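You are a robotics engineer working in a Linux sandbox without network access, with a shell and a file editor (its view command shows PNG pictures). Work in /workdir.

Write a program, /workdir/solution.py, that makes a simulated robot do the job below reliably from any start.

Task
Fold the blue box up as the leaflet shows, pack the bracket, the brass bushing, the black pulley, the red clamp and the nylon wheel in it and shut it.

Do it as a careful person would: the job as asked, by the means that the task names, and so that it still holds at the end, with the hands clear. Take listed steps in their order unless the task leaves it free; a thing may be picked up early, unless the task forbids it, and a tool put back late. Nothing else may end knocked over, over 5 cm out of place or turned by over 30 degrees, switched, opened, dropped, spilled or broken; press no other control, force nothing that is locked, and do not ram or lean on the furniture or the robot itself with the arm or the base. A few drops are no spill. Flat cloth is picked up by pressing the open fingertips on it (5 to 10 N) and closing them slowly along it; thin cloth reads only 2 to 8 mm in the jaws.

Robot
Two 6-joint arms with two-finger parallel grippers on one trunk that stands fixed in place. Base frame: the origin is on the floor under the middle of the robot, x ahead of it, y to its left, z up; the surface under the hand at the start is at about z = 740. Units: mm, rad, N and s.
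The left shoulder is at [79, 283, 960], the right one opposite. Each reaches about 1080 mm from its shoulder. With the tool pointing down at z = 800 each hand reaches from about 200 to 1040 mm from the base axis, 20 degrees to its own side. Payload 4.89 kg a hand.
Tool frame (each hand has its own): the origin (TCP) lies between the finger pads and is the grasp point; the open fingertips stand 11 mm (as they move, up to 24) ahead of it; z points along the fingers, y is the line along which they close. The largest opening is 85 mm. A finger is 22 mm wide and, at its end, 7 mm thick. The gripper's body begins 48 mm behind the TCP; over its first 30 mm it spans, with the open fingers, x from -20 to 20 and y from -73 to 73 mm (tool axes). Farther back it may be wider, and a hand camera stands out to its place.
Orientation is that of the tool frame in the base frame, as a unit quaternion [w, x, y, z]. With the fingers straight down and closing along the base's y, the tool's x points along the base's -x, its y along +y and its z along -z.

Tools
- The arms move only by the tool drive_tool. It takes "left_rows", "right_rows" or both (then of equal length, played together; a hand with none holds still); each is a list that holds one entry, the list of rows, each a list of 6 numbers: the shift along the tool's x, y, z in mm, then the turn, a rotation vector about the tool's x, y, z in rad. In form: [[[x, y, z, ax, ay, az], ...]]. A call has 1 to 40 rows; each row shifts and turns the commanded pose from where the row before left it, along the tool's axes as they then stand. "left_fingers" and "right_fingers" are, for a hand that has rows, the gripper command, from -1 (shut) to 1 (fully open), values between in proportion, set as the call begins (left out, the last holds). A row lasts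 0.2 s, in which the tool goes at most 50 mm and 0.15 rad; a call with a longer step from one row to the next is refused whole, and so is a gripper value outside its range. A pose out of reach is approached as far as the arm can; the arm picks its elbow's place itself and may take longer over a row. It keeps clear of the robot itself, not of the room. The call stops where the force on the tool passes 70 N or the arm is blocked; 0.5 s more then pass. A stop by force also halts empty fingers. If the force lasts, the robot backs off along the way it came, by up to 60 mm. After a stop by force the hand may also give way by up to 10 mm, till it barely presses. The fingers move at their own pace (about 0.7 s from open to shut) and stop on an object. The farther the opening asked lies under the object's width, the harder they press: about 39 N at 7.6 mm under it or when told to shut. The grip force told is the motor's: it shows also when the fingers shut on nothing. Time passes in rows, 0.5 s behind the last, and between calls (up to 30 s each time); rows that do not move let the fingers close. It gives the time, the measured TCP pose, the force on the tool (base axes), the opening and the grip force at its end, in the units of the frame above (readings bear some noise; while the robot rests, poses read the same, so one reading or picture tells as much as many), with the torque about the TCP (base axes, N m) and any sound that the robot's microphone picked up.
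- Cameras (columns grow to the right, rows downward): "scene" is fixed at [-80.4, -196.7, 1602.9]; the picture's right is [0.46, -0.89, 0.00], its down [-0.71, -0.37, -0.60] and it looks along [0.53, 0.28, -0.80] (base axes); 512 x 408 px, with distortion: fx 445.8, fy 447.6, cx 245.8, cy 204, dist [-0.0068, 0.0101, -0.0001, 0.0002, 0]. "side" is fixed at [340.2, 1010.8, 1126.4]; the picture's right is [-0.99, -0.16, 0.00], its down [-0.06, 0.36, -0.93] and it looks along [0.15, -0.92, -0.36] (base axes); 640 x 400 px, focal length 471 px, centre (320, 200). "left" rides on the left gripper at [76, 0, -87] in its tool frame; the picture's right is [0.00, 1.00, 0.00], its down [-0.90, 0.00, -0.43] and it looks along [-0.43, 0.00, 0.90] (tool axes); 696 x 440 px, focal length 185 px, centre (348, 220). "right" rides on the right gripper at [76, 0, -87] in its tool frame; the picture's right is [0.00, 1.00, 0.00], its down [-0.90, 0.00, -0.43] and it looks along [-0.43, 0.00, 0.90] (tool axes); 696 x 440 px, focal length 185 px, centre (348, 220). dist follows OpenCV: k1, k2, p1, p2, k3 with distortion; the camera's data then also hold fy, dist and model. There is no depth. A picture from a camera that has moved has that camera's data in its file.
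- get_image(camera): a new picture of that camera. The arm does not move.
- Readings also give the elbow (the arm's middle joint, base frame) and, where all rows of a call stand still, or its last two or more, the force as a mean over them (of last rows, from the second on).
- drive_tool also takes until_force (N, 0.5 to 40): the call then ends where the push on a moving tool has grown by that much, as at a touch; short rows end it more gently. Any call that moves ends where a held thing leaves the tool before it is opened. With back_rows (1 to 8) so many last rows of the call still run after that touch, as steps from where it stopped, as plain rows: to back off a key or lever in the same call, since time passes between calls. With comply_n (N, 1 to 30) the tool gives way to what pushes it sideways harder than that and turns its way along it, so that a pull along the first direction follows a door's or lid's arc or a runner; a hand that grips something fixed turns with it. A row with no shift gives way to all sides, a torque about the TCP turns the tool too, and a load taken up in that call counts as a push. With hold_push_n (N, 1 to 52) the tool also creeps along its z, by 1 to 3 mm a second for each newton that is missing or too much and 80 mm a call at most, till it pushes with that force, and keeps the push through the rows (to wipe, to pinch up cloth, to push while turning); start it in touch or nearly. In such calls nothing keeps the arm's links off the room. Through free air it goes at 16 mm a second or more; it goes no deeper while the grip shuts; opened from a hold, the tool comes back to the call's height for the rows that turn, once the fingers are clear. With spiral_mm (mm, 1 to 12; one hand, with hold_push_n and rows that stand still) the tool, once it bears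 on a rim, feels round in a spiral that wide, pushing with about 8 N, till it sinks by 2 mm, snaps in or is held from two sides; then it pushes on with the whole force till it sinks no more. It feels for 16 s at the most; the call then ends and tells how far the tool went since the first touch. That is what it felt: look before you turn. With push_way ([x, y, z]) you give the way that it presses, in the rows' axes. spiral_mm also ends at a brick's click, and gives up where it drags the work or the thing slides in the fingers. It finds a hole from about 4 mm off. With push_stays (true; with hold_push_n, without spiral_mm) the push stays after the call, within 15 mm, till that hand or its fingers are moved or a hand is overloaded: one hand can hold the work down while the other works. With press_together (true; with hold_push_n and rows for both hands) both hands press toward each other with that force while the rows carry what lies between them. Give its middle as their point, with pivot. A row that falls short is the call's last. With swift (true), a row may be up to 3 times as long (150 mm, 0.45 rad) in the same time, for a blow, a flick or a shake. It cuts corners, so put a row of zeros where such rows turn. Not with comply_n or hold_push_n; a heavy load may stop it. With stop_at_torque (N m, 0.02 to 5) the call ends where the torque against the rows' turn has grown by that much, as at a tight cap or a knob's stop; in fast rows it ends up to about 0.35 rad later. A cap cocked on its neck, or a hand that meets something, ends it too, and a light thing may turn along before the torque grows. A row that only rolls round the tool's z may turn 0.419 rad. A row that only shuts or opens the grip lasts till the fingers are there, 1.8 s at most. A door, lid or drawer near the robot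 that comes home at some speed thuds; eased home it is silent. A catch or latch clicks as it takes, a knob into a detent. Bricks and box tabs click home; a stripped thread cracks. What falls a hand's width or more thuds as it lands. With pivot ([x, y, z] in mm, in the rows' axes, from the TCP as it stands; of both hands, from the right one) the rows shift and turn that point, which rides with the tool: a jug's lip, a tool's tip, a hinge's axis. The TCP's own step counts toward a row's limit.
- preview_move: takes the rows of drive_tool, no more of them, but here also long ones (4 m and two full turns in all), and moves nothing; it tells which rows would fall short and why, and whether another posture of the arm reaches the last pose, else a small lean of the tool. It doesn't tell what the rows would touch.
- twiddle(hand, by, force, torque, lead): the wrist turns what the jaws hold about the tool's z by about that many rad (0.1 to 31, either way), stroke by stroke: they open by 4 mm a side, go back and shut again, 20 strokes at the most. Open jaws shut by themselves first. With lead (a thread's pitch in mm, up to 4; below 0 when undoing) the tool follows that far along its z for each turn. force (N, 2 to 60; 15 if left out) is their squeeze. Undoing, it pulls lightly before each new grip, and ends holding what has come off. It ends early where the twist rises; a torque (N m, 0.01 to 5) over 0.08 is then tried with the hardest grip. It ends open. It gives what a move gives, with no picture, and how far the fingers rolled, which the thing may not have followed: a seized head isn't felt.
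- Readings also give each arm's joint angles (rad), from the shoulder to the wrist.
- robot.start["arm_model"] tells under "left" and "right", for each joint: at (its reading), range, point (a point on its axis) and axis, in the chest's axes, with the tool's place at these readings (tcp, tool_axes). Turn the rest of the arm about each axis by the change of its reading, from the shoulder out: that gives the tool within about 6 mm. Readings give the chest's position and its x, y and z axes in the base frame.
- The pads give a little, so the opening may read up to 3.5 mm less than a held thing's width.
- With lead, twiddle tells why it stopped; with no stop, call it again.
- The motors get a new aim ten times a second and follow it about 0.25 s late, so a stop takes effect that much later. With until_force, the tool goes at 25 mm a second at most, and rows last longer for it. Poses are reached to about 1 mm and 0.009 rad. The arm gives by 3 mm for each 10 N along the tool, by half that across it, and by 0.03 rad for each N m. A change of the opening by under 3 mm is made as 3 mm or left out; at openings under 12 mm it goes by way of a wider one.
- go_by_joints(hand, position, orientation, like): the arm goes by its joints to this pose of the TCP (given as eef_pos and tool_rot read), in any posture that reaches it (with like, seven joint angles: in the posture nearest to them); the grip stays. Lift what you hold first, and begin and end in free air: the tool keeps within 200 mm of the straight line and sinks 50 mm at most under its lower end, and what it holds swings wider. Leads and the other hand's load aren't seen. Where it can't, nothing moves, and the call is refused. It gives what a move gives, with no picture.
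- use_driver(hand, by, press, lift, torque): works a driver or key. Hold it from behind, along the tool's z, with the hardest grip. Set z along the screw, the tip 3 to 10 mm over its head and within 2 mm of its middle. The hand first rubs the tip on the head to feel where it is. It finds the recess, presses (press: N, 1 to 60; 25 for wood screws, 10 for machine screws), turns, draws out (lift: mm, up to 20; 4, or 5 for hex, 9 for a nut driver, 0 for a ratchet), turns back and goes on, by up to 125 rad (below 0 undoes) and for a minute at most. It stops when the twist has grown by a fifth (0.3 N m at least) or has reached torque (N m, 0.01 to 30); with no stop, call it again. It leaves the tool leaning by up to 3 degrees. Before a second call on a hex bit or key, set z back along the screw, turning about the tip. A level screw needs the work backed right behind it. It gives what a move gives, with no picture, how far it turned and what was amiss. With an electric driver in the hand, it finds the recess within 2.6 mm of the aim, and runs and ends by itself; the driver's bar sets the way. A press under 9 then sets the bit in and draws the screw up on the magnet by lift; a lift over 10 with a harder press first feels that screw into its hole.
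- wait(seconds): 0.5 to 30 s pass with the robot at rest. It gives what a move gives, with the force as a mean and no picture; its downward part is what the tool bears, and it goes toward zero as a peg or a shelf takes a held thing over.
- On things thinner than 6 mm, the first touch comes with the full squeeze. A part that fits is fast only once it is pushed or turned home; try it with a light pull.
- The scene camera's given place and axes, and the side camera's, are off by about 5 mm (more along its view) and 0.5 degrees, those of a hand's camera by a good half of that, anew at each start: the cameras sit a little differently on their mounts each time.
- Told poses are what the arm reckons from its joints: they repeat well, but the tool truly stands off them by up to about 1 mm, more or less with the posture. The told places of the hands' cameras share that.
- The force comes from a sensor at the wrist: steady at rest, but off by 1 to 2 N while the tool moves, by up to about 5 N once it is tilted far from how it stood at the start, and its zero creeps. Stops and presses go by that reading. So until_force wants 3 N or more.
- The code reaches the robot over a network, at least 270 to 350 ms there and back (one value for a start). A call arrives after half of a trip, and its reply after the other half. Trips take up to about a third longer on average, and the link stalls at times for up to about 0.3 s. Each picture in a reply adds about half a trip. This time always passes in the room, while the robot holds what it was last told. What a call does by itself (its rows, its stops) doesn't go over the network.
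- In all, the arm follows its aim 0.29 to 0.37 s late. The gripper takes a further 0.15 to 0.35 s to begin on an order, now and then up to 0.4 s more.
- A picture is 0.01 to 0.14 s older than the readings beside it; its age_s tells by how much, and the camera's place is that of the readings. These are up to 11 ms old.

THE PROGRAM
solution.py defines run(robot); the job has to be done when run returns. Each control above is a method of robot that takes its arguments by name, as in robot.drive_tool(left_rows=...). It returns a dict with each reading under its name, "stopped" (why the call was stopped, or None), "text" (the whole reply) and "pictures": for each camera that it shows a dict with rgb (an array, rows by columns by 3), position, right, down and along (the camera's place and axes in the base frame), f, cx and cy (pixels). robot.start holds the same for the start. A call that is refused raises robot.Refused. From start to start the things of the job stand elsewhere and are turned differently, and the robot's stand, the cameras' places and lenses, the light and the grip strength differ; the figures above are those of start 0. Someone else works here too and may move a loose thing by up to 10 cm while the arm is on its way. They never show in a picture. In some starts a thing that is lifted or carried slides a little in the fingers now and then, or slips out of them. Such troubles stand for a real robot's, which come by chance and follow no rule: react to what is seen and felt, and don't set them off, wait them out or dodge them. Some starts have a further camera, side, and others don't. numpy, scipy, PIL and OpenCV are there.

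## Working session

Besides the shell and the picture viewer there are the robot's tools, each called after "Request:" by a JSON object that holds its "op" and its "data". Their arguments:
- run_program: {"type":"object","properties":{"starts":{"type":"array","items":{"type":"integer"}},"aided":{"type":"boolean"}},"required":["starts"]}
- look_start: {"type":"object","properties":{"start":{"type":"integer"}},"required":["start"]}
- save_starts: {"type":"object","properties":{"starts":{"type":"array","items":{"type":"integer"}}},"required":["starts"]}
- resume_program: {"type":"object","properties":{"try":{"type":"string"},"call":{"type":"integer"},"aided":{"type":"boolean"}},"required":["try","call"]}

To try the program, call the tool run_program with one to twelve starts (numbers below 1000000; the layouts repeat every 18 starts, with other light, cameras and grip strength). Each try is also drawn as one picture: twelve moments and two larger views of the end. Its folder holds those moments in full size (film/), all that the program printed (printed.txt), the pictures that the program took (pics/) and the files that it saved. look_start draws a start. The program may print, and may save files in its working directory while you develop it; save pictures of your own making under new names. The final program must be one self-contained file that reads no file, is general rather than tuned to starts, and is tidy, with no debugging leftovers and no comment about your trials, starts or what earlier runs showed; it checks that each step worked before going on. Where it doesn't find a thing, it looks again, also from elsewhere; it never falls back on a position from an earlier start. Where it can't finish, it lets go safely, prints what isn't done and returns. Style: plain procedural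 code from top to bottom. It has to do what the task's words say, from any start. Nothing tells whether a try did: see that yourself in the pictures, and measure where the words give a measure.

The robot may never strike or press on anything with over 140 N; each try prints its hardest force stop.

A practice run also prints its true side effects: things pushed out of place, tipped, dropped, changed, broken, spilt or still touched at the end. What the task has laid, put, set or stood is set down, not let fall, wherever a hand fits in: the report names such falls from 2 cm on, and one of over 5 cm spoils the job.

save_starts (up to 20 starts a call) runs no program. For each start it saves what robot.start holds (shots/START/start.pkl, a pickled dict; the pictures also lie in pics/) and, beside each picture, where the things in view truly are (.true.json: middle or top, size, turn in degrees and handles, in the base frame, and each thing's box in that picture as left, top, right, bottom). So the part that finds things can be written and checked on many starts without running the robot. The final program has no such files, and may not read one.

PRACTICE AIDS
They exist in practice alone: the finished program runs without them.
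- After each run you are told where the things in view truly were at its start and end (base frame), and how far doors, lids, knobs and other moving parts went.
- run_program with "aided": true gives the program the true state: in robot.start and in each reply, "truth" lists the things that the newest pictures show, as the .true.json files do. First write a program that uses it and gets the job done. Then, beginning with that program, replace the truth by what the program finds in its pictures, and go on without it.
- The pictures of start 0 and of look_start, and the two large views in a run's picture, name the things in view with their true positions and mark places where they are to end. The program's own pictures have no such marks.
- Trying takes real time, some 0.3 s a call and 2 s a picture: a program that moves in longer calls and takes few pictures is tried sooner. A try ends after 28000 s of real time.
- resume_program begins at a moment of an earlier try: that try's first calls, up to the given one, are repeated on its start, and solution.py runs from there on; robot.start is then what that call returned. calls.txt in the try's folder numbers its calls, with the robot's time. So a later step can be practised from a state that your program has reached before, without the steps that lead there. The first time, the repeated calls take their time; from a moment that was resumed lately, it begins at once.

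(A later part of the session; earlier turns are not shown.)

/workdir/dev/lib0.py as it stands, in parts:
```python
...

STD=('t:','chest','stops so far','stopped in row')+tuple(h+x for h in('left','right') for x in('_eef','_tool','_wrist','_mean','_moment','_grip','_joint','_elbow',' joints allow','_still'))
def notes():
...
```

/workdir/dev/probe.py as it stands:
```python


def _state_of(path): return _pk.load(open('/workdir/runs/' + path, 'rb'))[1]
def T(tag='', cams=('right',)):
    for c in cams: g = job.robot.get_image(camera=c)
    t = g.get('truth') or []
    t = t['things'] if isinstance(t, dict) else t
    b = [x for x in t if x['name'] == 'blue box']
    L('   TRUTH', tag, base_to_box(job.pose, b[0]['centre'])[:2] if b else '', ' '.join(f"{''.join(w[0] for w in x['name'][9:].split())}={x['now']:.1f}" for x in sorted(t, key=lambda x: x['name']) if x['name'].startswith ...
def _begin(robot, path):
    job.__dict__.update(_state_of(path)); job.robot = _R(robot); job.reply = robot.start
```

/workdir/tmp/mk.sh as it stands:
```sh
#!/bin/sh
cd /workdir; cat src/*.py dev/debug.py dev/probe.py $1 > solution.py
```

```bash
cd /workdir; for s in 201 202 203 207; do echo "--- $s"; grep -E "swing_ear|== inspect|fold_ears>hold>press" runs/072_start$s/log.txt | head -34 | cut -c1-190 | sed 's/fold_ears>//; s/stopped in row/STOP/; s/the force on the tool passed.*//' ; done
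```

```text
--- 201
== inspect left left side [116.0] [490.2 118.7 739.1  -8.9] err [-0.8 -2.3  0.1] true lbe=-32 ls=92
== inspect left right side [94.0] [489.9 118.9 739.1  -8.4] err [-1.1 -2.1  0.6] true lbe=-32 rbe=-29 rs=91 rfe=-29 ls=86
#98 267s hold>press L [ 0.9 55.   8.8] F [-7.4 -2.3 25.6] w 0.0   
#99 272s swing_ear R [ 123.3 -101.8   80.5] F [-0.7  0.5  0.5] w 0.0   
#100 274s swing_ear R [ 125.6 -101.7   24.5] F [-0.1 -0.1  0.1] w 0.0   
#101 279s swing_ear R [ 64.  -56.9  14.9] F [-1.4 -0.6 -0.4] w 0.0   
#103 285s swing_ear R [  60.3 -106.    79.4] F [-0.5  0.5 -1.4] w 0.0   
#104 288s swing_ear R [110.  -40.   79.3] F [ 0.1  0.2 -0.5] w 0.0   
#105 290s swing_ear>rise R [110.4 -40.5 129.9] F [-0.8  0.6 -1.2] w 0.0   
#106 293s swing_ear R [-118.5 -101.6   79.7] F [-0.3 -0.   0.8] w 0.0   
#107 295s swing_ear R [-120.2 -101.9   43.8] F [-12.8 -11.4  50.4] w 0.0   
#108 296s swing_ear R [-119.  -101.4   44.7] F [-1.2 -0.3  6.3] w 0.0 STOP 3 (right hand): 
#129 354s hold>press L [ 1.2 54.5  9.1] F [-6.4 -1.4 25.1] w 0.0   
#130 358s swing_ear R [ 123.4 -100.4   81.2] F [ 0.1 -0.3 -0.2] w 0.0   
#131 360s swing_ear R [ 124.4 -101.2   24.7] F [-0.9 -0.   0.8] w 0.0   
#132 365s swing_ear R [ 63.3 -56.9  14.8] F [-0.8 -0.3 -0.4] w 0.0   
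#134 371s swing_ear R [  59.1 -106.5   79.9] F [-0.1 -0.6 -0.7] w 0.0   
#135 375s swing_ear R [109.3 -40.   80.3] F [-0.5 -0.3 -0.4] w 0.0   
#136 377s swing_ear>rise R [109.8 -40.  129.1] F [-0.5 -0.5 -0.9] w 0.0   
#137 380s swing_ear R [-118.8 -101.3   79.8] F [0.1 0.1 0.1] w 0.0   
#138 382s swing_ear R [-119.7 -101.2   44.1] F [-11.3 -10.3  53.2] w 0.0   
#139 383s swing_ear R [-118.7 -101.    45. ] F [-1.6 -2.2  6.6] w 0.0 STOP 3 (right hand): 
#160 442s hold>press L [-0.1 54.   8.9] F [-7.1 -1.5 25.6] w 0.0   
#161 446s swing_ear R [124.1 -99.3  82.4] F [-0.1 -0.   0. ] w 0.0   
#162 448s swing_ear R [ 124.2 -101.9   25.2] F [-0.5  0.1  0.2] w 0.0   
#163 454s swing_ear R [ 62.6 -57.7  15.6] F [-1.3 -0.   0.2] w 0.0   
#165 460s swing_ear R [  59.8 -106.1   80.3] F [-0.2 -0.2 -0.2] w 0.0   
#166 464s swing_ear R [109.2 -39.4  79.8] F [-0.3 -0.3 -1.4] w 0.0   
#167 466s swing_ear>rise R [109.2 -39.9 130.2] F [-0.4 -0.1 -0.7] w 0.0   
#168 468s swing_ear R [-119.3 -100.6   80.3] F [-0.7 -0.3 -0.3] w 0.0   
#169 470s swing_ear R [-120.7 -100.8   43.8] F [-11.1  -9.   49. ] w 0.0   
#170 472s swing_ear R [-119.9 -100.7   44.9] F [-4.8 -2.7  7.8] w 4.0 STOP 3 (right hand): 
#191 530s hold>press L [ 0.6 54.1  8.8] F [-7.5 -1.6 24.7] w 0.0   
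#192 534s swing_ear R [124.3 -99.4  82.2] F [-0.4  0.1 -0.4] w 0.0   
--- 202
== inspect left left side [115.0] [653.6  80.3 739.5  21.8] err [ 0.6  0.3 -0.2] true lbe=-28 ls=91
== inspect left right side [89.0] [654.6  80.  739.5  22.2] err [0.6 0.  0.2] true rbe=-18 rs=89 rfe=-18 lbe=-28 ls=86
#124 337s hold>press L [-0.1 54.7  8.2] F [-5.6  2.  23.9] w 0.0   
#125 341s swing_ear R [125.2 -98.7  82.1] F [-0.1  0.   1.6] w 0.0   
#126 343s swing_ear R [ 125.3 -100.8   24.8] F [-0.2  0.1  1.2] w 0.0   
#127 348s swing_ear R [ 64.1 -56.7  14.9] F [-1.2 -0.7  1. ] w 0.0   
#129 355s swing_ear R [  60.3 -106.    79.7] F [ 0.1 -0.6  0.9] w 0.0   
#130 358s swing_ear R [109.1 -40.2  80.2] F [-0.5 -0.3  1. ] w 0.0   
#131 360s swing_ear>rise R [109.3 -40.1 129.5] F [-0.1 -0.5  1.3] w 0.0   
#132 363s swing_ear R [-118.8 -102.    78.1] F [-0.7 -0.3  1.4] w 0.0   
#133 365s swing_ear R [-118.9 -102.2   44.7] F [-12.5  -3.2  44.8] w 0.0   
#134 367s swing_ear R [-116.  -104.5   45.3] F [-1.3  0.1  8.6] w 0.0 STOP 4 (right hand): 
#155 424s hold>press L [ 0.7 55.2  8.3] F [-5.9  1.  25.2] w 0.0   
#156 428s swing_ear R [ 128.1 -104.9   77.6] F [-1.2 -0.4  0.5] w 0.0   
#157 430s swing_ear R [ 125.3 -101.8   25. ] F [-1.   0.3  1.2] w 0.0   
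#158 436s swing_ear R [ 63.5 -56.8  15.3] F [-0.8 -0.8  1. ] w 0.0   
#160 442s swing_ear R [  60.8 -106.6   79.3] F [-0.4 -0.2  0.4] w 0.0   
#161 446s swing_ear R [109.6 -40.5  80.2] F [-0.2 -0.7  1.4] w 0.0   
#162 447s swing_ear>rise R [109.  -40.2 129.1] F [-0.6 -0.3  0.9] w 0.0   
#163 450s swing_ear R [-118.8 -101.8   78.6] F [-0.9 -0.9  1.7] w 0.0   
#164 452s swing_ear R [-119.5 -102.    43.4] F [-10.4  -1.   39.3] w 0.0   
#165 454s swing_ear R [-110.2 -105.    42.2] F [-2.   0.5 11.7] w 0.0 STOP 5 (right hand): 
#186 510s hold>press L [-0.4 54.3  8.3] F [-5.7  0.6 23.8] w 0.0   
#187 515s swing_ear R [ 126.2 -101.8   81.4] F [-0.6 -0.1  1.4] w 0.0   
#188 517s swing_ear R [ 125.7 -101.7   25.4] F [-0.6 -0.5  1.2] w 0.0   
#189 522s swing_ear R [ 64.3 -57.2  14.4] F [-1.  -0.3  1.3] w 0.0   
#191 528s swing_ear R [  60.2 -105.9   79.8] F [-0.7 -0.3  1. ] w 0.0   
#192 532s swing_ear R [109.5 -39.9  79.6] F [-0.1 -0.3  1.1] w 0.0   
#193 533s swing_ear>rise R [109.6 -39.8 130. ] F [-0.8 -0.2  1.1] w 0.0   
#194 536s swing_ear R [-119.2 -101.    79.2] F [-1.4  0.1  1.4] w 0.0   
#195 538s swing_ear R [-119.1 -100.3   24. ] F [-1.2 -0.4  1.8] w 0.0   
#196 543s swing_ear R [-57.1 -57.1  13.9] F [-0.1 -0.9  1. ] w 0.0   
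#198 549s swing_ear R [ -53.9 -105.9   79.2] F [-0.5 -0.7  0.5] w 0.0   
#199 552s swing_ear R [-109.6  -39.9   78.6] F [-0.4  0.   0.8] w 0.0   
--- 203
== inspect left left side [92.0] [423.4  79.4 740.6 -27.1] err [ 0.4 -0.6 -0.1] true lbe=-28 ls=91
== inspect left right side [88.0] [422.7  79.7 740.6 -26.6] err [ 0.7 -0.3  0.4] true rbe=-13 rs=87 rfe=-13 lbe=-28 ls=88
#99 268s hold>press L [ 0.1 54.5  7.4] F [-5.   0.2 24.4] w 0.0   
#100 272s swing_ear R [ 125.6 -100.9   80.2] F [ 0.4 -0.5 -0.1] w 0.0   
#101 274s swing_ear R [ 125.3 -100.4   25.1] F [ 0.6 -0.8 -0.1] w 0.0   
#102 279s swing_ear R [ 64.4 -62.5  13.5] F [  2.5 -17.3   2.3] w 0.0   
#104 286s swing_ear R [  59.9 -106.1   79.6] F [ 0.7 -0.8 -0.1] w 0.0   
#105 289s swing_ear R [108.9 -39.9  80.1] F [ 0.1 -0.2 -0.1] w 0.0   
#106 290s swing_ear>rise R [108.3 -40.1 130. ] F [ 0.8 -0.9 -0.1] w 0.0   
#107 293s swing_ear R [-125.7 -101.7   79.6] F [ 0.8 -0.8  0.6] w 0.0   
#108 295s swing_ear R [-126.1 -101.3   24.6] F [ 0.6 -0.6  0.5] w 0.0   
#109 300s swing_ear R [-65.  -56.8  14.4] F [ 0.9 -0.9  0.1] w 0.0   
#111 306s swing_ear R [ -60.7 -106.2   79.5] F [ 0.5 -0.5  0.3] w 0.0   
#112 310s swing_ear R [-110.2  -39.8   79.4] F [ 0.5 -0.6  0.3] w 0.0   
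#113 311s swing_ear>rise R [-110.4  -40.2  129.8] F [ 0.1 -0.6  0.4] w 0.0   
== inspect right right front ear left front ear [119.0, 9.0] [419.4 125.2 740.6 -37.8] err [ 0.4 -0.8  0.2] true rbe=-13 rs=88 rfe=10 lbe=-28 ls=88 lfe=-28
#149 404s hold>press L [-0.4 55.1  6.7] F [-4.9  1.5 23.5] w 0.0   
#150 408s swing_ear R [-125.2 -101.7   79.9] F [ 0.4 -0.5  0.7] w 0.0   
#151 410s swing_ear R [-125.1 -101.9   24.8] F [ 0.8 -0.6  0.1] w 0.0   
#152 415s swing_ear R [-64.  -57.5  14.7] F [ 0.9 -1.7  0.2] w 0.0   
#154 422s swing_ear R [ -59.9 -106.8   79.8] F [ 0.8 -1.2 -0.1] w 0.0   
#155 425s swing_ear R [-108.9  -41.2   79.4] F [ 1.  -0.9  0.2] w 0.0   
#156 426s swing_ear>rise R [-109.5  -41.1  130.1] F [ 0.7 -0.9 -0.5] w 0.0   
== inspect right right front ear left front ear [12.0, 109.0] [422.3  83.1 741.  -26.4] err [ 0.3 -0.9 -0.4] true rbe=-13 rs=87 rfe=10 lbe=-28 ls=92 lfe=89
#179 489s hold>press L [ 1.1 54.7  6.7] F [-5.5  0.6 27.4] w 0.0   
#180 493s swing_ear R [ 126.1 -101.9   80.1] F [ 0.5 -0.6  0.3] w 0.0   
#181 494s swing_ear R [ 126.  -101.5   25.5] F [ 0.5 -0.9  0.4] w 0.0   
#182 500s swing_ear R [ 64.7 -57.6  15.4] F [-0.1 -1.4  0.2] w 0.0   
#184 506s swing_ear R [  60.9 -106.9   80. ] F [ 1.  -0.6 -0.3] w 0.0   
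#185 509s swing_ear R [109.  -40.6  80.1] F [ 0.3 -0.6 -0.2] w 0.0   
#186 510s swing_ear>rise R [108.9 -40.8 130.3] F [ 0.6 -0.6 -0.2] w 0.0   
== inspect right right front ear left front ear [102.0, 22.0] [421.7  84.5 741.  -27.2] err [-0.3 -0.5 -0.2] true rbe=-13 rs=88 rfe=88 lbe=-28 ls=92 lfe=89
== inspect right front wall [91.0] [424.   83.  741.  -27.2] err [ 1.  -1.  -0.2] true rbe=-13 rs=91 rfe=90 fw=90 wt=79 iw=100 lbe=-28 ls=92 lfe=90
== inspect right front wall left side right side [89.0, 92.0, 93.0] [423.8  83.  741.  -27.3] err [ 0.8 -1.  -0.3] true rbe=-13 rs=91 rfe=90 fw=89 wt=91 iw=88 lbe=-28 ls=92 lfe=90
--- 207
== inspect left left side [94.0] [428.1  81.  739.7 -20.1] err [ 0.1  0.  -0.1] true lbe=-29 ls=91
== inspect left right side [90.0] [427.3  81.2 739.7 -19.6] err [-0.7  0.2  0.4] true rbe=-16 rs=88 rfe=-16 lbe=-29 ls=86
#126 327s hold>press L [-1.1 54.1  7.7] F [-4.9 -3.6 25.3] w 0.0   
#127 331s swing_ear R [ 125.  -101.6   80.9] F [ 0.5 -0.   0.6] w 0.0   
#128 333s swing_ear R [ 125.1 -101.7   25.6] F [-0.6 -0.   0.7] w 0.0   
#129 338s swing_ear R [ 64.2 -58.1  15.8] F [-1.4 -0.8  0. ] w 0.0   
#131 344s swing_ear R [  60.6 -106.4   81. ] F [-0.6 -0.2 -0.1] w 0.0   
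#132 347s swing_ear R [109.9 -40.5  80.6] F [-0.7 -0.9 -0.7] w 0.0   
#133 348s swing_ear>rise R [108.8 -40.5 130.5] F [-0.4 -0.1 -1. ] w 0.0   
#134 351s swing_ear R [-124.8 -102.1   81. ] F [-0.3 -0.1  0.6] w 0.0   
#135 353s swing_ear R [-127.4 -102.2   38.7] F [-11.9  -9.8  36.6] w 0.0   
#136 358s swing_ear R [-63.3 -58.1  15.9] F [-1.5 -2.2  2.8] w 0.0   
#138 364s swing_ear R [ -59.3 -106.9   80.2] F [-1.  -0.4 -0.5] w 0.0   
#139 368s swing_ear R [-109.   -40.6   80. ] F [-0.6 -1.   0.1] w 0.0   
#140 369s swing_ear>rise R [-109.2  -40.9  130.1] F [-0.5 -0.6 -0.6] w 0.0   
== inspect right right front ear left front ear [8.0, 111.0] [441.6  82.6 739.7 -12.7] err [-0.4 -0.4  0.3] true rbe=-16 rs=88 rfe=89 lfe=-7 lbe=-29 ls=92
#176 460s hold>press L [ 0.3 55.5  7.7] F [-5.5 -3.8 25.3] w 0.0   
#177 464s swing_ear R [ 125.4 -101.9   80.3] F [ 0.1 -0.6 -0.1] w 0.0   
#178 465s swing_ear R [ 126.3 -102.5   25.5] F [-0.1 -0.6 -0.1] w 0.0   
#179 471s swing_ear R [ 64.2 -58.2  15.5] F [-1.  -1.   0.4] w 0.0   
#181 476s swing_ear R [  60.7 -107.    80.7] F [ 0.3 -0.3 -0.7] w 0.0   
#182 480s swing_ear R [109.9 -40.9  80.4] F [-0.3 -0.  -0.5] w 0.0   
#183 481s swing_ear>rise R [109.7 -40.7 130. ] F [-0.4 -0.1 -0.3] w 0.0   
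== inspect right right front ear left front ear [95.0, 13.0] [430.9  80.9 739.7 -21.1] err [-0.1 -0.1 -0.1] true rbe=-16 rs=89 rfe=91 lfe=-7 lbe=-29 ls=91
#206 543s hold>press L [-0.7 54.6  8.1] F [-5.3 -3.1 24.2] w 0.0   
#207 547s swing_ear R [-125.6 -102.6   79.6] F [-0.  -0.5  0.5] w 0.0   
#208 549s swing_ear R [-124.7 -101.6   25.3] F [-0.3  0.2  0.2] w 0.0   
#209 554s swing_ear R [-63.4 -57.6  15. ] F [ 0.8 -0.9  0.4] w 0.0   
#211 560s swing_ear R [ -59.7 -106.2   80.3] F [-0.2 -0.4  0.4] w 0.0   
#212 564s swing_ear R [-109.5  -39.7   80.3] F [ 0.   0.  -0.8] w 0.0   
#213 565s swing_ear>rise R [-109.8  -40.3  129.4] F [-0.5 -0.3 -0.3] w 0.0   
== inspect right right front ear left front ear [102.0, 105.0] [433.3  81.  739.7 -20.5] err [-0.7 -0.  -0.5] true rbe=-16 rs=89 rfe=91 lfe=90 lbe=-29 ls=92
== inspect right front wall [90.0] [436.2  80.1 739.7 -20.5] err [ 0.2  0.1 -0.5] true rbe=-16 rs=91 rfe=90 fw=90 wt=80 iw=100 lfe=90 lbe=-29 ls=92
== inspect right front wall left side right side [89.0, 93.0, 93.0] [436.2  80.1 739.7 -20.5] err [ 0.2  0.1 -0.5] true rbe=-16 rs=91 rfe=90 fw=89 wt=90 iw=89 lfe=90 lbe=-29 ls=92
```

```bash
cd /workdir; n=$(grep -m1 "STEP 3" runs/072_start203/log.txt | awk '{print $NF}'); echo $n; sed -n 1,200p runs/072_start203/log.txt | grep -B3 -A8 "STEP 3" | head -20 | cut -c1-160; cat > tmp/x1.py <<EOF
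def run(robot):
    _begin(robot, '072_start203/snap_$n.pkl')
    for c in ('left', 'right', 'scene'):
        T('', (c,))
EOF
tmp/mk.sh tmp/x1.py
```

```text
96
#95 258s crease>inspect>look L [ 55.6  60.1 203.3] F [0.2 0.8 0.1] w 85.2   
#96 PIC left crease>inspect>look
== inspect left right side [88.0] [422.7  79.7 740.6 -26.6] err [ 0.7 -0.3  0.4] true rbe=-13 rs=87 rfe=-13 lbe=-28 ls=88
== STEP 3 turning in the front ears after call 96
#97 264s fold_ears>hold L [ 0.3 54.6 32.3] F [-0.8  2.8  2.8] w 0.0   
#98 266s fold_ears>hold>descend L [ 0.2 54.5 10.3] F [-1.1  2.9  3. ] w 0.0   
#99 268s fold_ears>hold>press L [ 0.1 54.5  7.4] F [-5.   0.2 24.4] w 0.0   
#100 272s fold_ears>swing_ear R [ 125.6 -100.9   80.2] F [ 0.4 -0.5 -0.1] w 0.0   
#101 274s fold_ears>swing_ear R [ 125.3 -100.4   25.1] F [ 0.6 -0.8 -0.1] w 0.0   
#102 279s fold_ears>swing_ear R [ 64.4 -62.5  13.5] F [  2.5 -17.3   2.3] w 0.0   
#104 286s fold_ears>swing_ear R [  59.9 -106.1   79.6] F [ 0.7 -0.8 -0.1] w 0.0   
#105 289s fold_ears>swing_ear R [108.9 -39.9  80.1] F [ 0.1 -0.2 -0.1] w 0.0   
--
#145 394s make_room>slide_box>look L [ 54.8 100.1 248.8] F [-0.5  1.7  0. ] w 85.2   
#146 PIC left make_room>slide_box>look
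== slide_box goal [420.   80.  739.9 -27. ] [419.5  83.7 741.  -27.2] err [ 0.5 -0.3 -0.2] true rbe=-13 rs=87 rfe=10 lbe=-28 ls=88 lfe=-28
== STEP 3 turning in the front ears after call 146
#147 399s fold_ears>hold L [-1.4 54.4 33.2] F [-0.8  2.   3.3] w 0.0   
#148 402s fold_ears>hold>descend L [-0.8 55.2 11.1] F [-0.6  2.   2.7] w 0.0   
#149 404s fold_ears>hold>press L [-0.4 55.1  6.7] F [-4.9  1.5 23.5] w 0.0   
```

Request:
{"op": "resume_program", "data": {"try": "072_start203", "call": 102, "aided": true}}

```text
start 203: the program ran to its end; ended at 281 s after 3 calls; force stops 0; side effects: parts box is still touched; parts box right side is still touched; parts box right front ear is still touched; picture: runs/073_start203/film.png
truly, at the start (base frame, mm): blue box middle [419.0, 66.0, 741.0], turned -21.0 degrees; bracket middle [596.0, -117.0, 749.0], turned -3.0 degrees; blue box inside top [420.0, 68.0, 743.0], turned -21.0 degrees; brass bushing middle [340.0, -178.0, 750.0], turned 9.0 degrees; black pulley middle [590.0, -31.0, 749.0], turned 64.0 degrees; red clamp middle [502.0, -207.0, 749.0], turned 112.0 degrees; nylon wheel middle [509.0, -341.0, 750.0], turned 2.0 degrees; blue box right back ear middle [567.0, 128.0, 741.0], turned to 0.0 degrees (shut 90.0, open 0.0); blue box right side middle [528.0, 24.0, 741.0], turned to 0.0 degrees (shut 90.0, open 0.0); blue box back wall middle [459.0, 170.0, 741.0], turned to -0.0 degrees (shut 90.0, open 0.0); box leaflet middle [790.0, 138.0, 873.0], turned -100.0 degrees; blue box right lid wing middle [598.0, 234.0, 741.0], turned to 0.0 degrees (shut 90.0, open 0.0); blue box lid middle [498.0, 269.0, 741.0], turned to 0.0 degrees (shut 90.0, open 0.0); blue box right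 front ear middle [487.0, -81.0, 741.0], turned to -0.0 degrees (shut 90.0, open 0.0); blue box front wall middle [379.0, -38.0, 741.0], turned to -0.0 degrees (shut 90.0, open 0.0); blue box left back ear middle [351.0, 211.0, 741.0], turned to 0.0 degrees (shut 90.0, open 0.0)
truly, at the end (base frame, mm): blue box middle [422.0, 127.0, 742.0], turned -36.0 degrees; bracket middle [596.0, -117.0, 749.0], turned -3.0 degrees; blue box inside top [423.0, 128.0, 744.0], turned -36.0 degrees; brass bushing middle [340.0, -178.0, 750.0], turned 9.0 degrees; black pulley middle [658.0, -167.0, 749.0], turned 64.0 degrees; red clamp middle [502.0, -207.0, 749.0], turned 112.0 degrees; nylon wheel middle [509.0, -341.0, 750.0], turned 2.0 degrees; blue box right front ear middle [418.0, -6.0, 766.0], turned to 24.7 degrees (shut 90.0, open 0.0); blue box right side middle [493.0, 75.0, 767.0], turned to 99.5 degrees (shut 90.0, open 0.0); blue box back wall middle [487.0, 217.0, 741.0], turned to 0.7 degrees (shut 90.0, open 0.0); blue box right back ear middle [562.0, 161.0, 766.0], turned to -12.8 degrees (shut 90.0, open 0.0); blue box front wall middle [356.0, 37.0, 742.0], turned to -2.6 degrees (shut 90.0, open 0.0); blue box left side middle [347.0, 181.0, 767.0], turned to 87.9 degrees (shut 90.0, open 0.0); blue box wall top middle [340.0, 14.0, 741.0], turned to 2.0 degrees (shut 90.0, open 0.0); blue box inner wall middle [324.0, -8.0, 742.0], turned to 1.2 degrees (shut 90.0, open 0.0); blue box left back ear middle [400.0, 276.0, 765.0], turned to -28.0 degrees (shut 90.0, open 0.0)
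truly, parts that move: blue box right back ear turns from 90 (shut) to 0 (open) degrees: 0 at the start, -27.9 to 0.1 on the way, -12.8 at the end; blue box right side turns from 90 (shut) to 0 (open) degrees: 0 at the start, 0 to 146.8 on the way, 99.5 at the end; blue box back wall turns from 90 (shut) to 0 (open) degrees: -0 at the start, -0 to 0.7 on the way, 0.7 at the end; blue box right lid wing turns from 90 (shut) to 0 (open) degrees: 0 at the start, 0 to 0.2 on the way, 0.2 at the end; blue box lid turns from 90 (shut) to 0 (open) degrees: 0 at the start, -0.1 to 0.1 on the way, -0.1 at the end; blue box right front ear turns from 90 (shut) to 0 (open) degrees: -0 at the start, -27.9 to 24.7 on the way, 24.7 at the end; blue box front wall turns from 90 (shut) to 0 (open) degrees: -0 at the start, -2.8 to 0.1 on the way, -2.6 at the end; blue box left back ear turns from 90 (shut) to 0 (open) degrees: 0 at the start, -52.7 to 0 on the way, -28 at the end
```

```bash
cd /workdir && wc -l src/*.py && cat src/f_fold.py
```

```text
   15 src/a_head.py
  131 src/b_model.py
  244 src/c_see.py
  150 src/d_move.py
  302 src/e_room.py
  423 src/f_fold.py
 1265 total
# ---------------------------------------------------------------- folding
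def hold(hand, x, y, force, lean=30, height=CARD):
    """Hold the box down with shut fingers, the hand leaning out to its own side.

    A raised lid is brought down to the table for this; the tray then rocks up, and the back wall keeps its crease."""
    side = OUTWARD[hand]
    axes, tip = rx(-lean * side) @ rz(-90 * side) @ DOWN, (11, 0, 24)
    slope = max(job.folds.get('back wall', 0), 0) * (y > BACK_EDGE[1])

    def spot(above, angle):
        return at(BACK_EDGE + rx(angle) @ ((x, y, height) - BACK_EDGE) + UP * above, axes, tip)

    park(OTHER[hand])
    rise(hand, 160)
    travel(hand, spot(157, slope), spot(25 + slope / 3, slope), opening=0)
    if slope:
        move(hand, *(spot(0, angle) for angle in np.arange(slope + 8, 4, -2.5)))
    descend(hand, spot(3, 0))
    press(hand, force, stays=True)
    if abs(height_of(hand, tip) - height) > 6:
        raise Trouble('the holding hand missed the box')


def across(name, middle, opening, camera_outside=True):
    """Poses for working a crease with the side faces of both fingers, by their distance from it and their height."""
    _, crease, way, _ = PANELS[name]
    hinge, way = np.array([crease[0], crease[1] or middle, 0]), np.array([*way, 0])
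    axes = rz(np.degrees(np.arctan2(way[1], way[0])) + 180 * camera_outside) @ DOWN
    tip = (-11 if camera_outside else 11, 0, tip_ahead(opening))

    def spot(distance, height, lean=0):
        return at(hinge + way * distance + UP * height, turn(np.cross(UP, way), lean) @ axes, tip)

    return spot


def find_table(hand, spot, distance, opening):
    """Set the fingertips on the table beside the card. Returns their height there."""
    travel(hand, spot(distance, 160), spot(distance, 30), opening=opening)
    descend(hand, spot(distance, 3))
    press(hand, 5)
    height = height_of(hand, (0, 0, tip_ahead(opening)))
    if not -2.5 < height < 2:
        raise Trouble('the fingers did not find the table beside the card')
    return height - 0.1


def lift_edge(hand, spot, length, opening):
    """Raise a flat panel by pushing on its edge: once to start the crease, then again from below."""
    table = find_table(hand, spot, length + 5, opening)
    move(hand, *(spot(length + gap, table) for gap in (1, -1.5, -4, -6, -7.5, -9, -9)),
         *(spot(length * cos(angle) - 9, table + length * sin(angle)) for angle in (6.5, 13, 19.5, 26)), rest=0)
    move(hand, spot(length + 3, table + length * sin(26)), spot(length + 3, table + 4),
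         *(spot(length + gap, table + 1) for gap in (2, 2, -2.5, -6)),
         *(spot((length - 6) * cos(angle), min(table + 1 + length * (sin(angle) - sin(7)), length - 12))
           for angle in range(15, 66, 8)), rest=0)


# For each panel that is bent over the blank: where the right hand holds and how it leans, the panel's length, the
# working fingers' opening and radius, how far and how long the panel is bent, and the least angle it has to keep.
CREASES = {
    'left side': ((48, -15), 30, 49, 85, 38, 160, 12, 85),
    'right side': ((-55, -35), 30, 49, 85, 38, 158, 12, 85),
    'left wing': ((45, 190), 15, 41.5, 60, 31, 163, 6, 89),
    'right wing': ((-30, 172), 21, 41.5, 60, 31, 163, 6, 89),
    'flap': ((0, 180), 15, 44, 85, 33, 125, 0, 55),
}


def crease(name):
    """Bend a panel well past upright, so that it springs back to where it is needed."""
    place, lean, length, opening, radius, bend, seconds, least = CREASES[name]
    of_lid, outward = PANELS[name][0] == 'lid', 10 * ('wing' in name)
    spot = across(name, 234 * of_lid, opening, camera_outside=not name.startswith('right'))
    for _ in range(3):
        if job.folds.get(name, 0) >= least:
            return
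        hold('right', *place, 40, lean)
        if job.folds.get(name, 0) < 40:
            lift_edge('left', spot, length, opening)
        else:
            bend = min(bend + (least + 4 - job.folds[name]) * 1.5, 170)
            travel('left', spot(length, 160), spot(length, 25), opening=opening)
        move('left', *(spot(radius * cos(angle) + 1.4 * sin(angle), radius * sin(angle) + 1.4 * (1 - cos(angle)),
                            min(outward, (angle - 80) / 4)) for angle in [*np.arange(80, bend, 10), bend]), rest=2)
        if seconds:
            job.robot.wait(seconds=seconds)
        travel('left', spot(-10, radius - 1, outward), spot(25, radius - 1), spot(25, 80), step=20)
        rise('left', 160 + 60 * of_lid)
        if of_lid:
            rise('right', 110, step=5)
        inspect('left', 60 + 60 * of_lid, *['back wall'] * of_lid, name)
    if job.folds[name] < least:
        raise Trouble(f'the {name} does not stay up')


def swing_ear(hand, name, axes):
    """Sweep an ear round the corner of its side wall with the shut fingers, and stand that wall up again."""
    x, y = np.sign(PANELS[name][3][0])
    wall = job.folds[PANELS[name][0]]
    hinge = np.array([x * (91.5 + 15 * cos(wall)), y * 83.5, 0])

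    def behind(angle, height=15):
        along, ahead = np.array([-x * sin(angle), y * cos(angle), 0]), np.array([-x * cos(angle), -y * sin(angle), 0])
        thickness = 1.4 + 11 * abs(ahead @ axes[:, 0]) + 6.5 * abs(ahead @ axes[:, 1])
        return at(hinge + 36 * along - ahead * thickness + UP * height, axes)

    def beside(gap, height):
        return at((x * (99.4 + gap), y * 40, height), axes)

    travel(hand, behind(-42, 130), behind(-42, 80), opening=0)
    move(hand, behind(-42, 25), step=15)
    move(hand, *map(behind, np.linspace(-42, 153, 20)))
    job.robot.wait(seconds=3)
    travel(hand, *map(behind, (120, 85, 75)), behind(75, 80))
    if not job.locked:
        travel(hand, beside(22, 80), *(beside(gap, 30) for gap in (22, 6, -1.5, -1.5, 8)), beside(10, 80))
    rise(hand, 130)


def fold_ears(end):
    """Turn in both ears at the front or the back."""
    holder, y = ('left', 64) if end == 'front' else ('right', -20)
    hand, ears = OTHER[holder], [f'{side} {end} ear' for side in ('right', 'left')]
    hold(holder, 0, y, 25)
    for name in ears:
        if job.folds.get(name, 0) < 45:
            swing_ear(hand, name, rz(-90 * OUTWARD[hand]) @ DOWN)
    inspect(hand, 0, *ears)
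    for name in ears:
        job.folds[name] = 85 if job.folds[name] > 15 else 0
    if not all(job.folds[name] for name in ears):
        raise Trouble(f'a {end} ear still sticks out')


def pinch(hand, what):
    """Shut the fingers on card, and check that it is between them."""
    move(hand, opening=0, rest=4)
    if not 0.3 < job.reply[hand + '_grip_width'] < 13:
        raise Trouble(f'the {what} is not in the fingers')


def tipped(tilt, point, axes):
    """A tool pose that rides with the tray as it tips forward on its front edge, or back on its back edge."""
    edge = FRONT_EDGE if tilt > 0 else BACK_EDGE
    return at(edge + rx(tilt) @ (point - edge), rx(tilt) @ axes, TCP)


def on_wall(tilt, back=0):
    return tipped(tilt, (0, -83, 40 + back), DOWN)


def roll_front_wall():
    """Raise the front wall, roll the inner wall over the ears and push it home."""
    spot = across('front wall', 0, FULL_OPENING)

    def with_edge(angle):
        # The edge does not slide on the fingers: off its own arc, the wall would buckle at its upper creases.
        radius = np.interp(angle, (12, 45), (98, 101.5))
        return spot(radius * cos(angle), table - 2 + radius * sin(angle))

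    def over_ears(angle):
        radius = np.interp(angle, (0, 50), (22, 26))
        return spot(1.4 * cos(angle) - radius * sin(angle), 50.4 + radius * cos(angle) + 1.4 * sin(angle))

    hold('left', 0, 74, 40)
    if job.folds.get('front wall', 0) < 25:
        table = find_table('right', spot, 111.5, FULL_OPENING)
        move('right', *(spot(distance, table) for distance in (107.5, 105, 103, 101, 99.5, 99.5)),
             *(spot(52.5 + 47 * cos(angle), table + 54 * sin(angle)) for angle in np.linspace(7.6, 38, 5)))
        move('right', spot(109.5, 30), spot(109.5, table + 4), spot(108.5, table + 1))
        move('right', spot(103.5, table + 1), spot(100.5, table + 2), *map(with_edge, range(8, 81, 6)))
        move('right', spot(8, 85), spot(0, 72), step=8)
    else:
        travel('right', spot(75, 160), spot(75, 30), opening=FULL_OPENING)
        move('right', spot(25, 30), spot(3, 40), spot(3, 60), spot(0, 72), step=10)
    job.folds.update({'front wall': 60, 'wall top': 50, 'inner wall': 50})
    move('right', *map(over_ears, (10, 20, 30, 30, 30, *range(35, 91, 5))))
    if move('right', spot(-44, 50), spot(-52, 45), spot(-53, 35), spot(-51, 22), step=5, until_force=25):
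        raise Trouble('the inner wall is caught on an ear')
    press('left', 50, stays=True)
    move('right', *(at((0, y, z), rx(-15) @ rz(90) @ DOWN, (11, 0, 11)) for y, z in ((-48, 14), (-58, 9))), step=3)
    for force in (15, 22, 30):
        press('right', force, way=-rz(job.pose[3])[:, 1])
    position, axes = job.aim['right']
    travel('right', *((position + rz(job.pose[3]) @ (0, 28, z), axes) for z in (3, 90)), step=15)
    inspect('right', 0, 'front wall')


def lock_front_wall():
    """Fold the front wall and press its tabs into their slots."""
    if job.folds.get('front wall', 0) < 80:
        roll_front_wall()
    if job.folds['front wall'] < 80:
        raise Trouble('the front wall does not stay up')
    axes = rz(90) @ DOWN
    for x in (0, -50, 50):
        travel('right', at((x, -83, 110), axes), at((x, -83, 60), axes), opening=0)
        for force in (8, 28):
            press('right', force)
        home = job.clicks >= 2 or height_of('right', SHUT_TIP) < 52.3
        rise('right', 110)
        if home:
            break
        travel('right', on_wall(0, 95), on_wall(0, 50), opening=34)
        descend('right', on_wall(0, -9))
        pinch('right', 'front wall')
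        move('right', opening=34, rest=4)
        rise('right', 110)
    else:
        raise Trouble('the tabs are not in their slots')
    job.folds.update({name: 90 for name in ('wall top', 'inner wall', 'left front ear', 'right front ear')})
    inspect('right', 0, 'front wall', 'left side', 'right side')
    if job.folds['front wall'] < 85:
        raise Trouble('the front wall is not locked')
    job.folds['front wall'] = 90
    job.locked = {'front wall', 'wall top', 'inner wall', 'left side', 'right side'}


def level_tray():
    """Where the box has stayed rocked back, take it by the front wall and stand the tray on the table."""
    tilt = job.folds['back wall']
    if tilt < -4:
        park('left')
        travel('right', on_wall(tilt, 110), on_wall(tilt, 50), opening=40)
        descend('right', on_wall(tilt))
        pinch('right', 'front wall')
        move('right', *map(on_wall, np.linspace(tilt, 0, 14)))
        move('right', opening=34, rest=4)
        inspect('right', 0, 'back wall')
    if job.folds['back wall'] < -4:
        raise Trouble('the tray does not stand on the table')


def raise_back_wall():
    """Tip the tray forward to hand the lid to the other hand, set it back and crease the back wall upright.

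    The wall springs half way back, which leaves the box open."""
    def on_flap(tilt, angle, back=0):
        return tipped(tilt, (0, 86.5, 1.4) + rx(angle) @ (0, 218 + back, 0), rx(angle - 90) @ DOWN)

    inspect('right', 0, 'back wall')
    level_tray()
    start = job.folds['back wall']
    if start >= 28:
        return
    tilts = np.linspace(36 - start, 0, 13)
    travel('right', on_wall(0, 110), on_wall(0, 50), opening=34)
    descend('right', on_wall(0))
    try:
        pinch('right', 'front wall')
        move('right', *map(on_wall, tilts[::-1]))
        travel('left', on_flap(tilts[0], start, 85), opening=70)
        move('left', on_flap(tilts[0], start), step=15)
        pinch('left', 'lid')
        play({'right': [on_wall(tilt) for tilt in tilts], 'left': [on_flap(tilt, 36 - tilt) for tilt in tilts]})
        move('left', *(on_flap(0, angle) for angle in range(40, 91, 5)))
        job.robot.wait(seconds=4)
        move('left', *(on_flap(0, angle) for angle in range(85, 39, -5)))
    finally:
        move('left', opening=70, rest=4)
        position, axes = job.aim['left']
        travel('left', (position - 85 * axes[:, 2], axes))
        move('right', on_wall(0), step=3)
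        move('right', opening=34, rest=4)
    inspect('right', 0, 'back wall')
    if job.folds['back wall'] < 28:
        raise Trouble('the back wall does not stay up')


# ---------------------------------------------------------------- packing and shutting
def pack(name):
    """Carry a part low to the front of the box, lift it over the wall and stand it in its place."""
    grip = take('right', name)
    start, slot = job.places[name], box_to_base(job.pose, (*PARTS[name].slot, 0))
    detour = way_round('right', start, slot)
    if np.linalg.norm(detour - job.pose[:2]) < 190:
        detour = job.pose[:2] + (start[:2] - job.pose[:2]) * min(190 / np.linalg.norm(start[:2] - job.pose[:2]), 1)
    outside = job.pose[:2] + (detour - job.pose[:2]) * min(190 / np.linalg.norm(detour - job.pose[:2]), 1)
    square = job.pose[3], 0
    travel('right', holding(name, detour, 28, grip), holding(name, outside, 28, grip),
           holding(name, outside, 64, grip), holding(name, slot, 64, square), step=30)
    check_grip()
    travel('right', holding(name, slot, 28, square), step=20)
    set_down()
    inside = (np.abs((GRID - job.pose[:2]) @ rz(job.pose[3])[:2, :2]) < 75).all(2)
    for pose in (holding(name, slot, 100, square), at((56, 0, 215), DOWN, TCP)):
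        place = find_part([look('right', pose)], name, inside)
        if place is not None:
            job.places[name] = place
            job.packed.add(name)
            return
    raise Trouble(f'the {name} is not seen in the box')


def on_lid(elevation, along, above):
    """A point by its distance along the lid from the top of the upright back wall, and above the lid."""
    return (0, 86.5, 50.9) + rx(-elevation) @ (0, -along, above)


def lower_lid():
    """One hand brings the lid over; the other's open fingers bend the flap in and lead it behind the front wall."""
    upright, opening = rz(-90) @ DOWN, 70
    leaning, corner = rx(-40) @ upright, (-11, 0, 24)

    def behind_wall(angle):
        return at((0, 88 + 212.5 * cos(angle), 212.5 * sin(angle) - 25), upright, corner)

    def behind_lid(elevation, along=75):
        slide = 22 * (elevation < 40)
        return at(on_lid(elevation, along - slide, 1.4) - slide * leaning[:, 0], leaning, corner)

    def astride(elevation, along, depth=25, back=0):
        # One fingertip lies on the lid, the other in front of the flap, so deep under the lid's plane.
        axes = rx(np.degrees(np.arcsin((depth + CARD / 2) / opening)) - elevation) @ DOWN
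        return at(on_lid(elevation, along, -depth) - back * axes[:, 2], axes, (0, -opening / 2, tip_ahead(opening)))

    def backstop(y, z):
        return at((0, y, z), rx(-30) @ upright, corner)

    start = min(job.folds['back wall'], 45) - 5
    hold('right', 0, -83, 15, height=52)
    y, z = 116 + 212.5 * cos(start), 212.5 * sin(start) - 27
    travel('left', at((0, y, 230), upright, corner), at((0, y, z), upright, corner), opening=0)
    move('left', *map(behind_wall, np.arange(90, start - 1, -5)[::-1]))
    move('left', behind_lid(90, 135), behind_lid(90), step=20)
    move('left', *map(behind_lid, range(85, 47, -5)))
    travel('right', at((0, -120, 90), rx(30) @ rz(90) @ DOWN, (11, 0, 24)))
    travel('right', at((0, -160, 200), rx(-4) @ DOWN, (0, -opening / 2, tip_ahead(opening))), opening=opening)
    move('left', *map(behind_lid, (45, 40, 35, 30, 28)))
    move('right', astride(28, 188, back=60), astride(28, 188), astride(25, 188), step=20)
    move('left', backstop(110, 100), backstop(105, 38), backstop(88, 38), step=20)
    move('right', astride(25, 155), step=5)
    move('right', *(astride(elevation, 155) for elevation in (22, 19, 17, 17, 15, 13.5, 12)), step=5)
    move('right', astride(9.5, 160, 18), astride(7, 168, 12), astride(4, 174, 4), astride(1, 176, -4),
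         astride(-1.5, 176, -8), step=3, rest=2, until_force=20)
    rise('right', 110, step=15)
    travel('left', backstop(130, 60))


def lid_angle():
    """Measure the lid's crease from both sides, after giving it time to spring open."""
    park('left')
    rise('right', 230)
    job.robot.wait(seconds=5)
    views = [look('right', at((x, -40, 240), DOWN, TCP)) for x in (-60, 90)]
    job.folds.update({'back wall': 88, 'flap': 88})
    job.folds['lid'] = fold_angle(views, 'lid', np.arange(0, 97, 3))
    locate_box(views)
    job.folds['lid'] = fold_angle(views, 'lid', np.arange(0, 97, 1))
    return job.folds['lid']


def shut_lid():
    if job.folds.get('lid', 0) < 75:
        inspect('right', 0)
        lower_lid()
    else:
        hold('right', 0, -60, 10, height=52)
    if lid_angle() < 88:
        raise Trouble('the lid stands open')


# ---------------------------------------------------------------- the job
STEPS = [
    ('measuring the cameras', calibrate),
    ('folding the left side', crease, 'left side'),
    ('folding the right side', crease, 'right side'),
    ('turning in the front ears', fold_ears, 'front'),
    ('locking the front wall', lock_front_wall),
    ('turning in the back ears', fold_ears, 'back'),
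    ('raising the back wall', raise_back_wall),
    ('folding the left wing', crease, 'left wing'),
    ('folding the right wing', crease, 'right wing'),
    ('folding the flap', crease, 'flap'),
    ('standing the tray on the table', level_tray),
    *((f'packing the {name}', pack, name) for name in sorted(PARTS, key=lambda name: not PARTS[name].round)),
    ('shutting the lid', shut_lid),
]


def withdraw():
    """Set down what is held, back the fingers out of the work and take both hands aside."""
    for _ in range(2):
        try:
            if job.held:
                set_down()
            for hand in ('right', 'left'):
                rise(hand, 200)
            park('right', 'left')
            return
        except Trouble as trouble:
            print(f'While withdrawing: {trouble}')


def run(robot):
    job.__dict__.update(
        robot=robot, reply=robot.start, pose=np.array([0.0, 0.0, TABLE_HEIGHT, 0.0]), goal=None, felt=False,
        folds={}, locked=set(), places={}, packed=set(), held=None, clicks=0, room=None, inside=None,
        trim={hand: np.zeros(7) for hand in OTHER},
        base={hand: np.array(robot.start['arm_model'][hand]['point'][0][:2]) for hand in OTHER})
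    job.aim = {hand: reading(hand) for hand in OTHER}
    for hand in OTHER:
        rise(hand, 290)
    surveyed = False
    for number, (title, step, *arguments) in enumerate(STEPS):
        for _ in range(4):
            try:
                if not surveyed:
                    survey()
                    make_room()
                    surveyed = True
                step(*arguments)
                break
            except Trouble as trouble:
                print(f'While {title}: {trouble}')
                withdraw()
                surveyed = False
        else:
            print('Not done: ' + ', '.join(left[0] for left in STEPS[number:]))
            return
    withdraw()
    print('The box is folded, packed and shut.')
```

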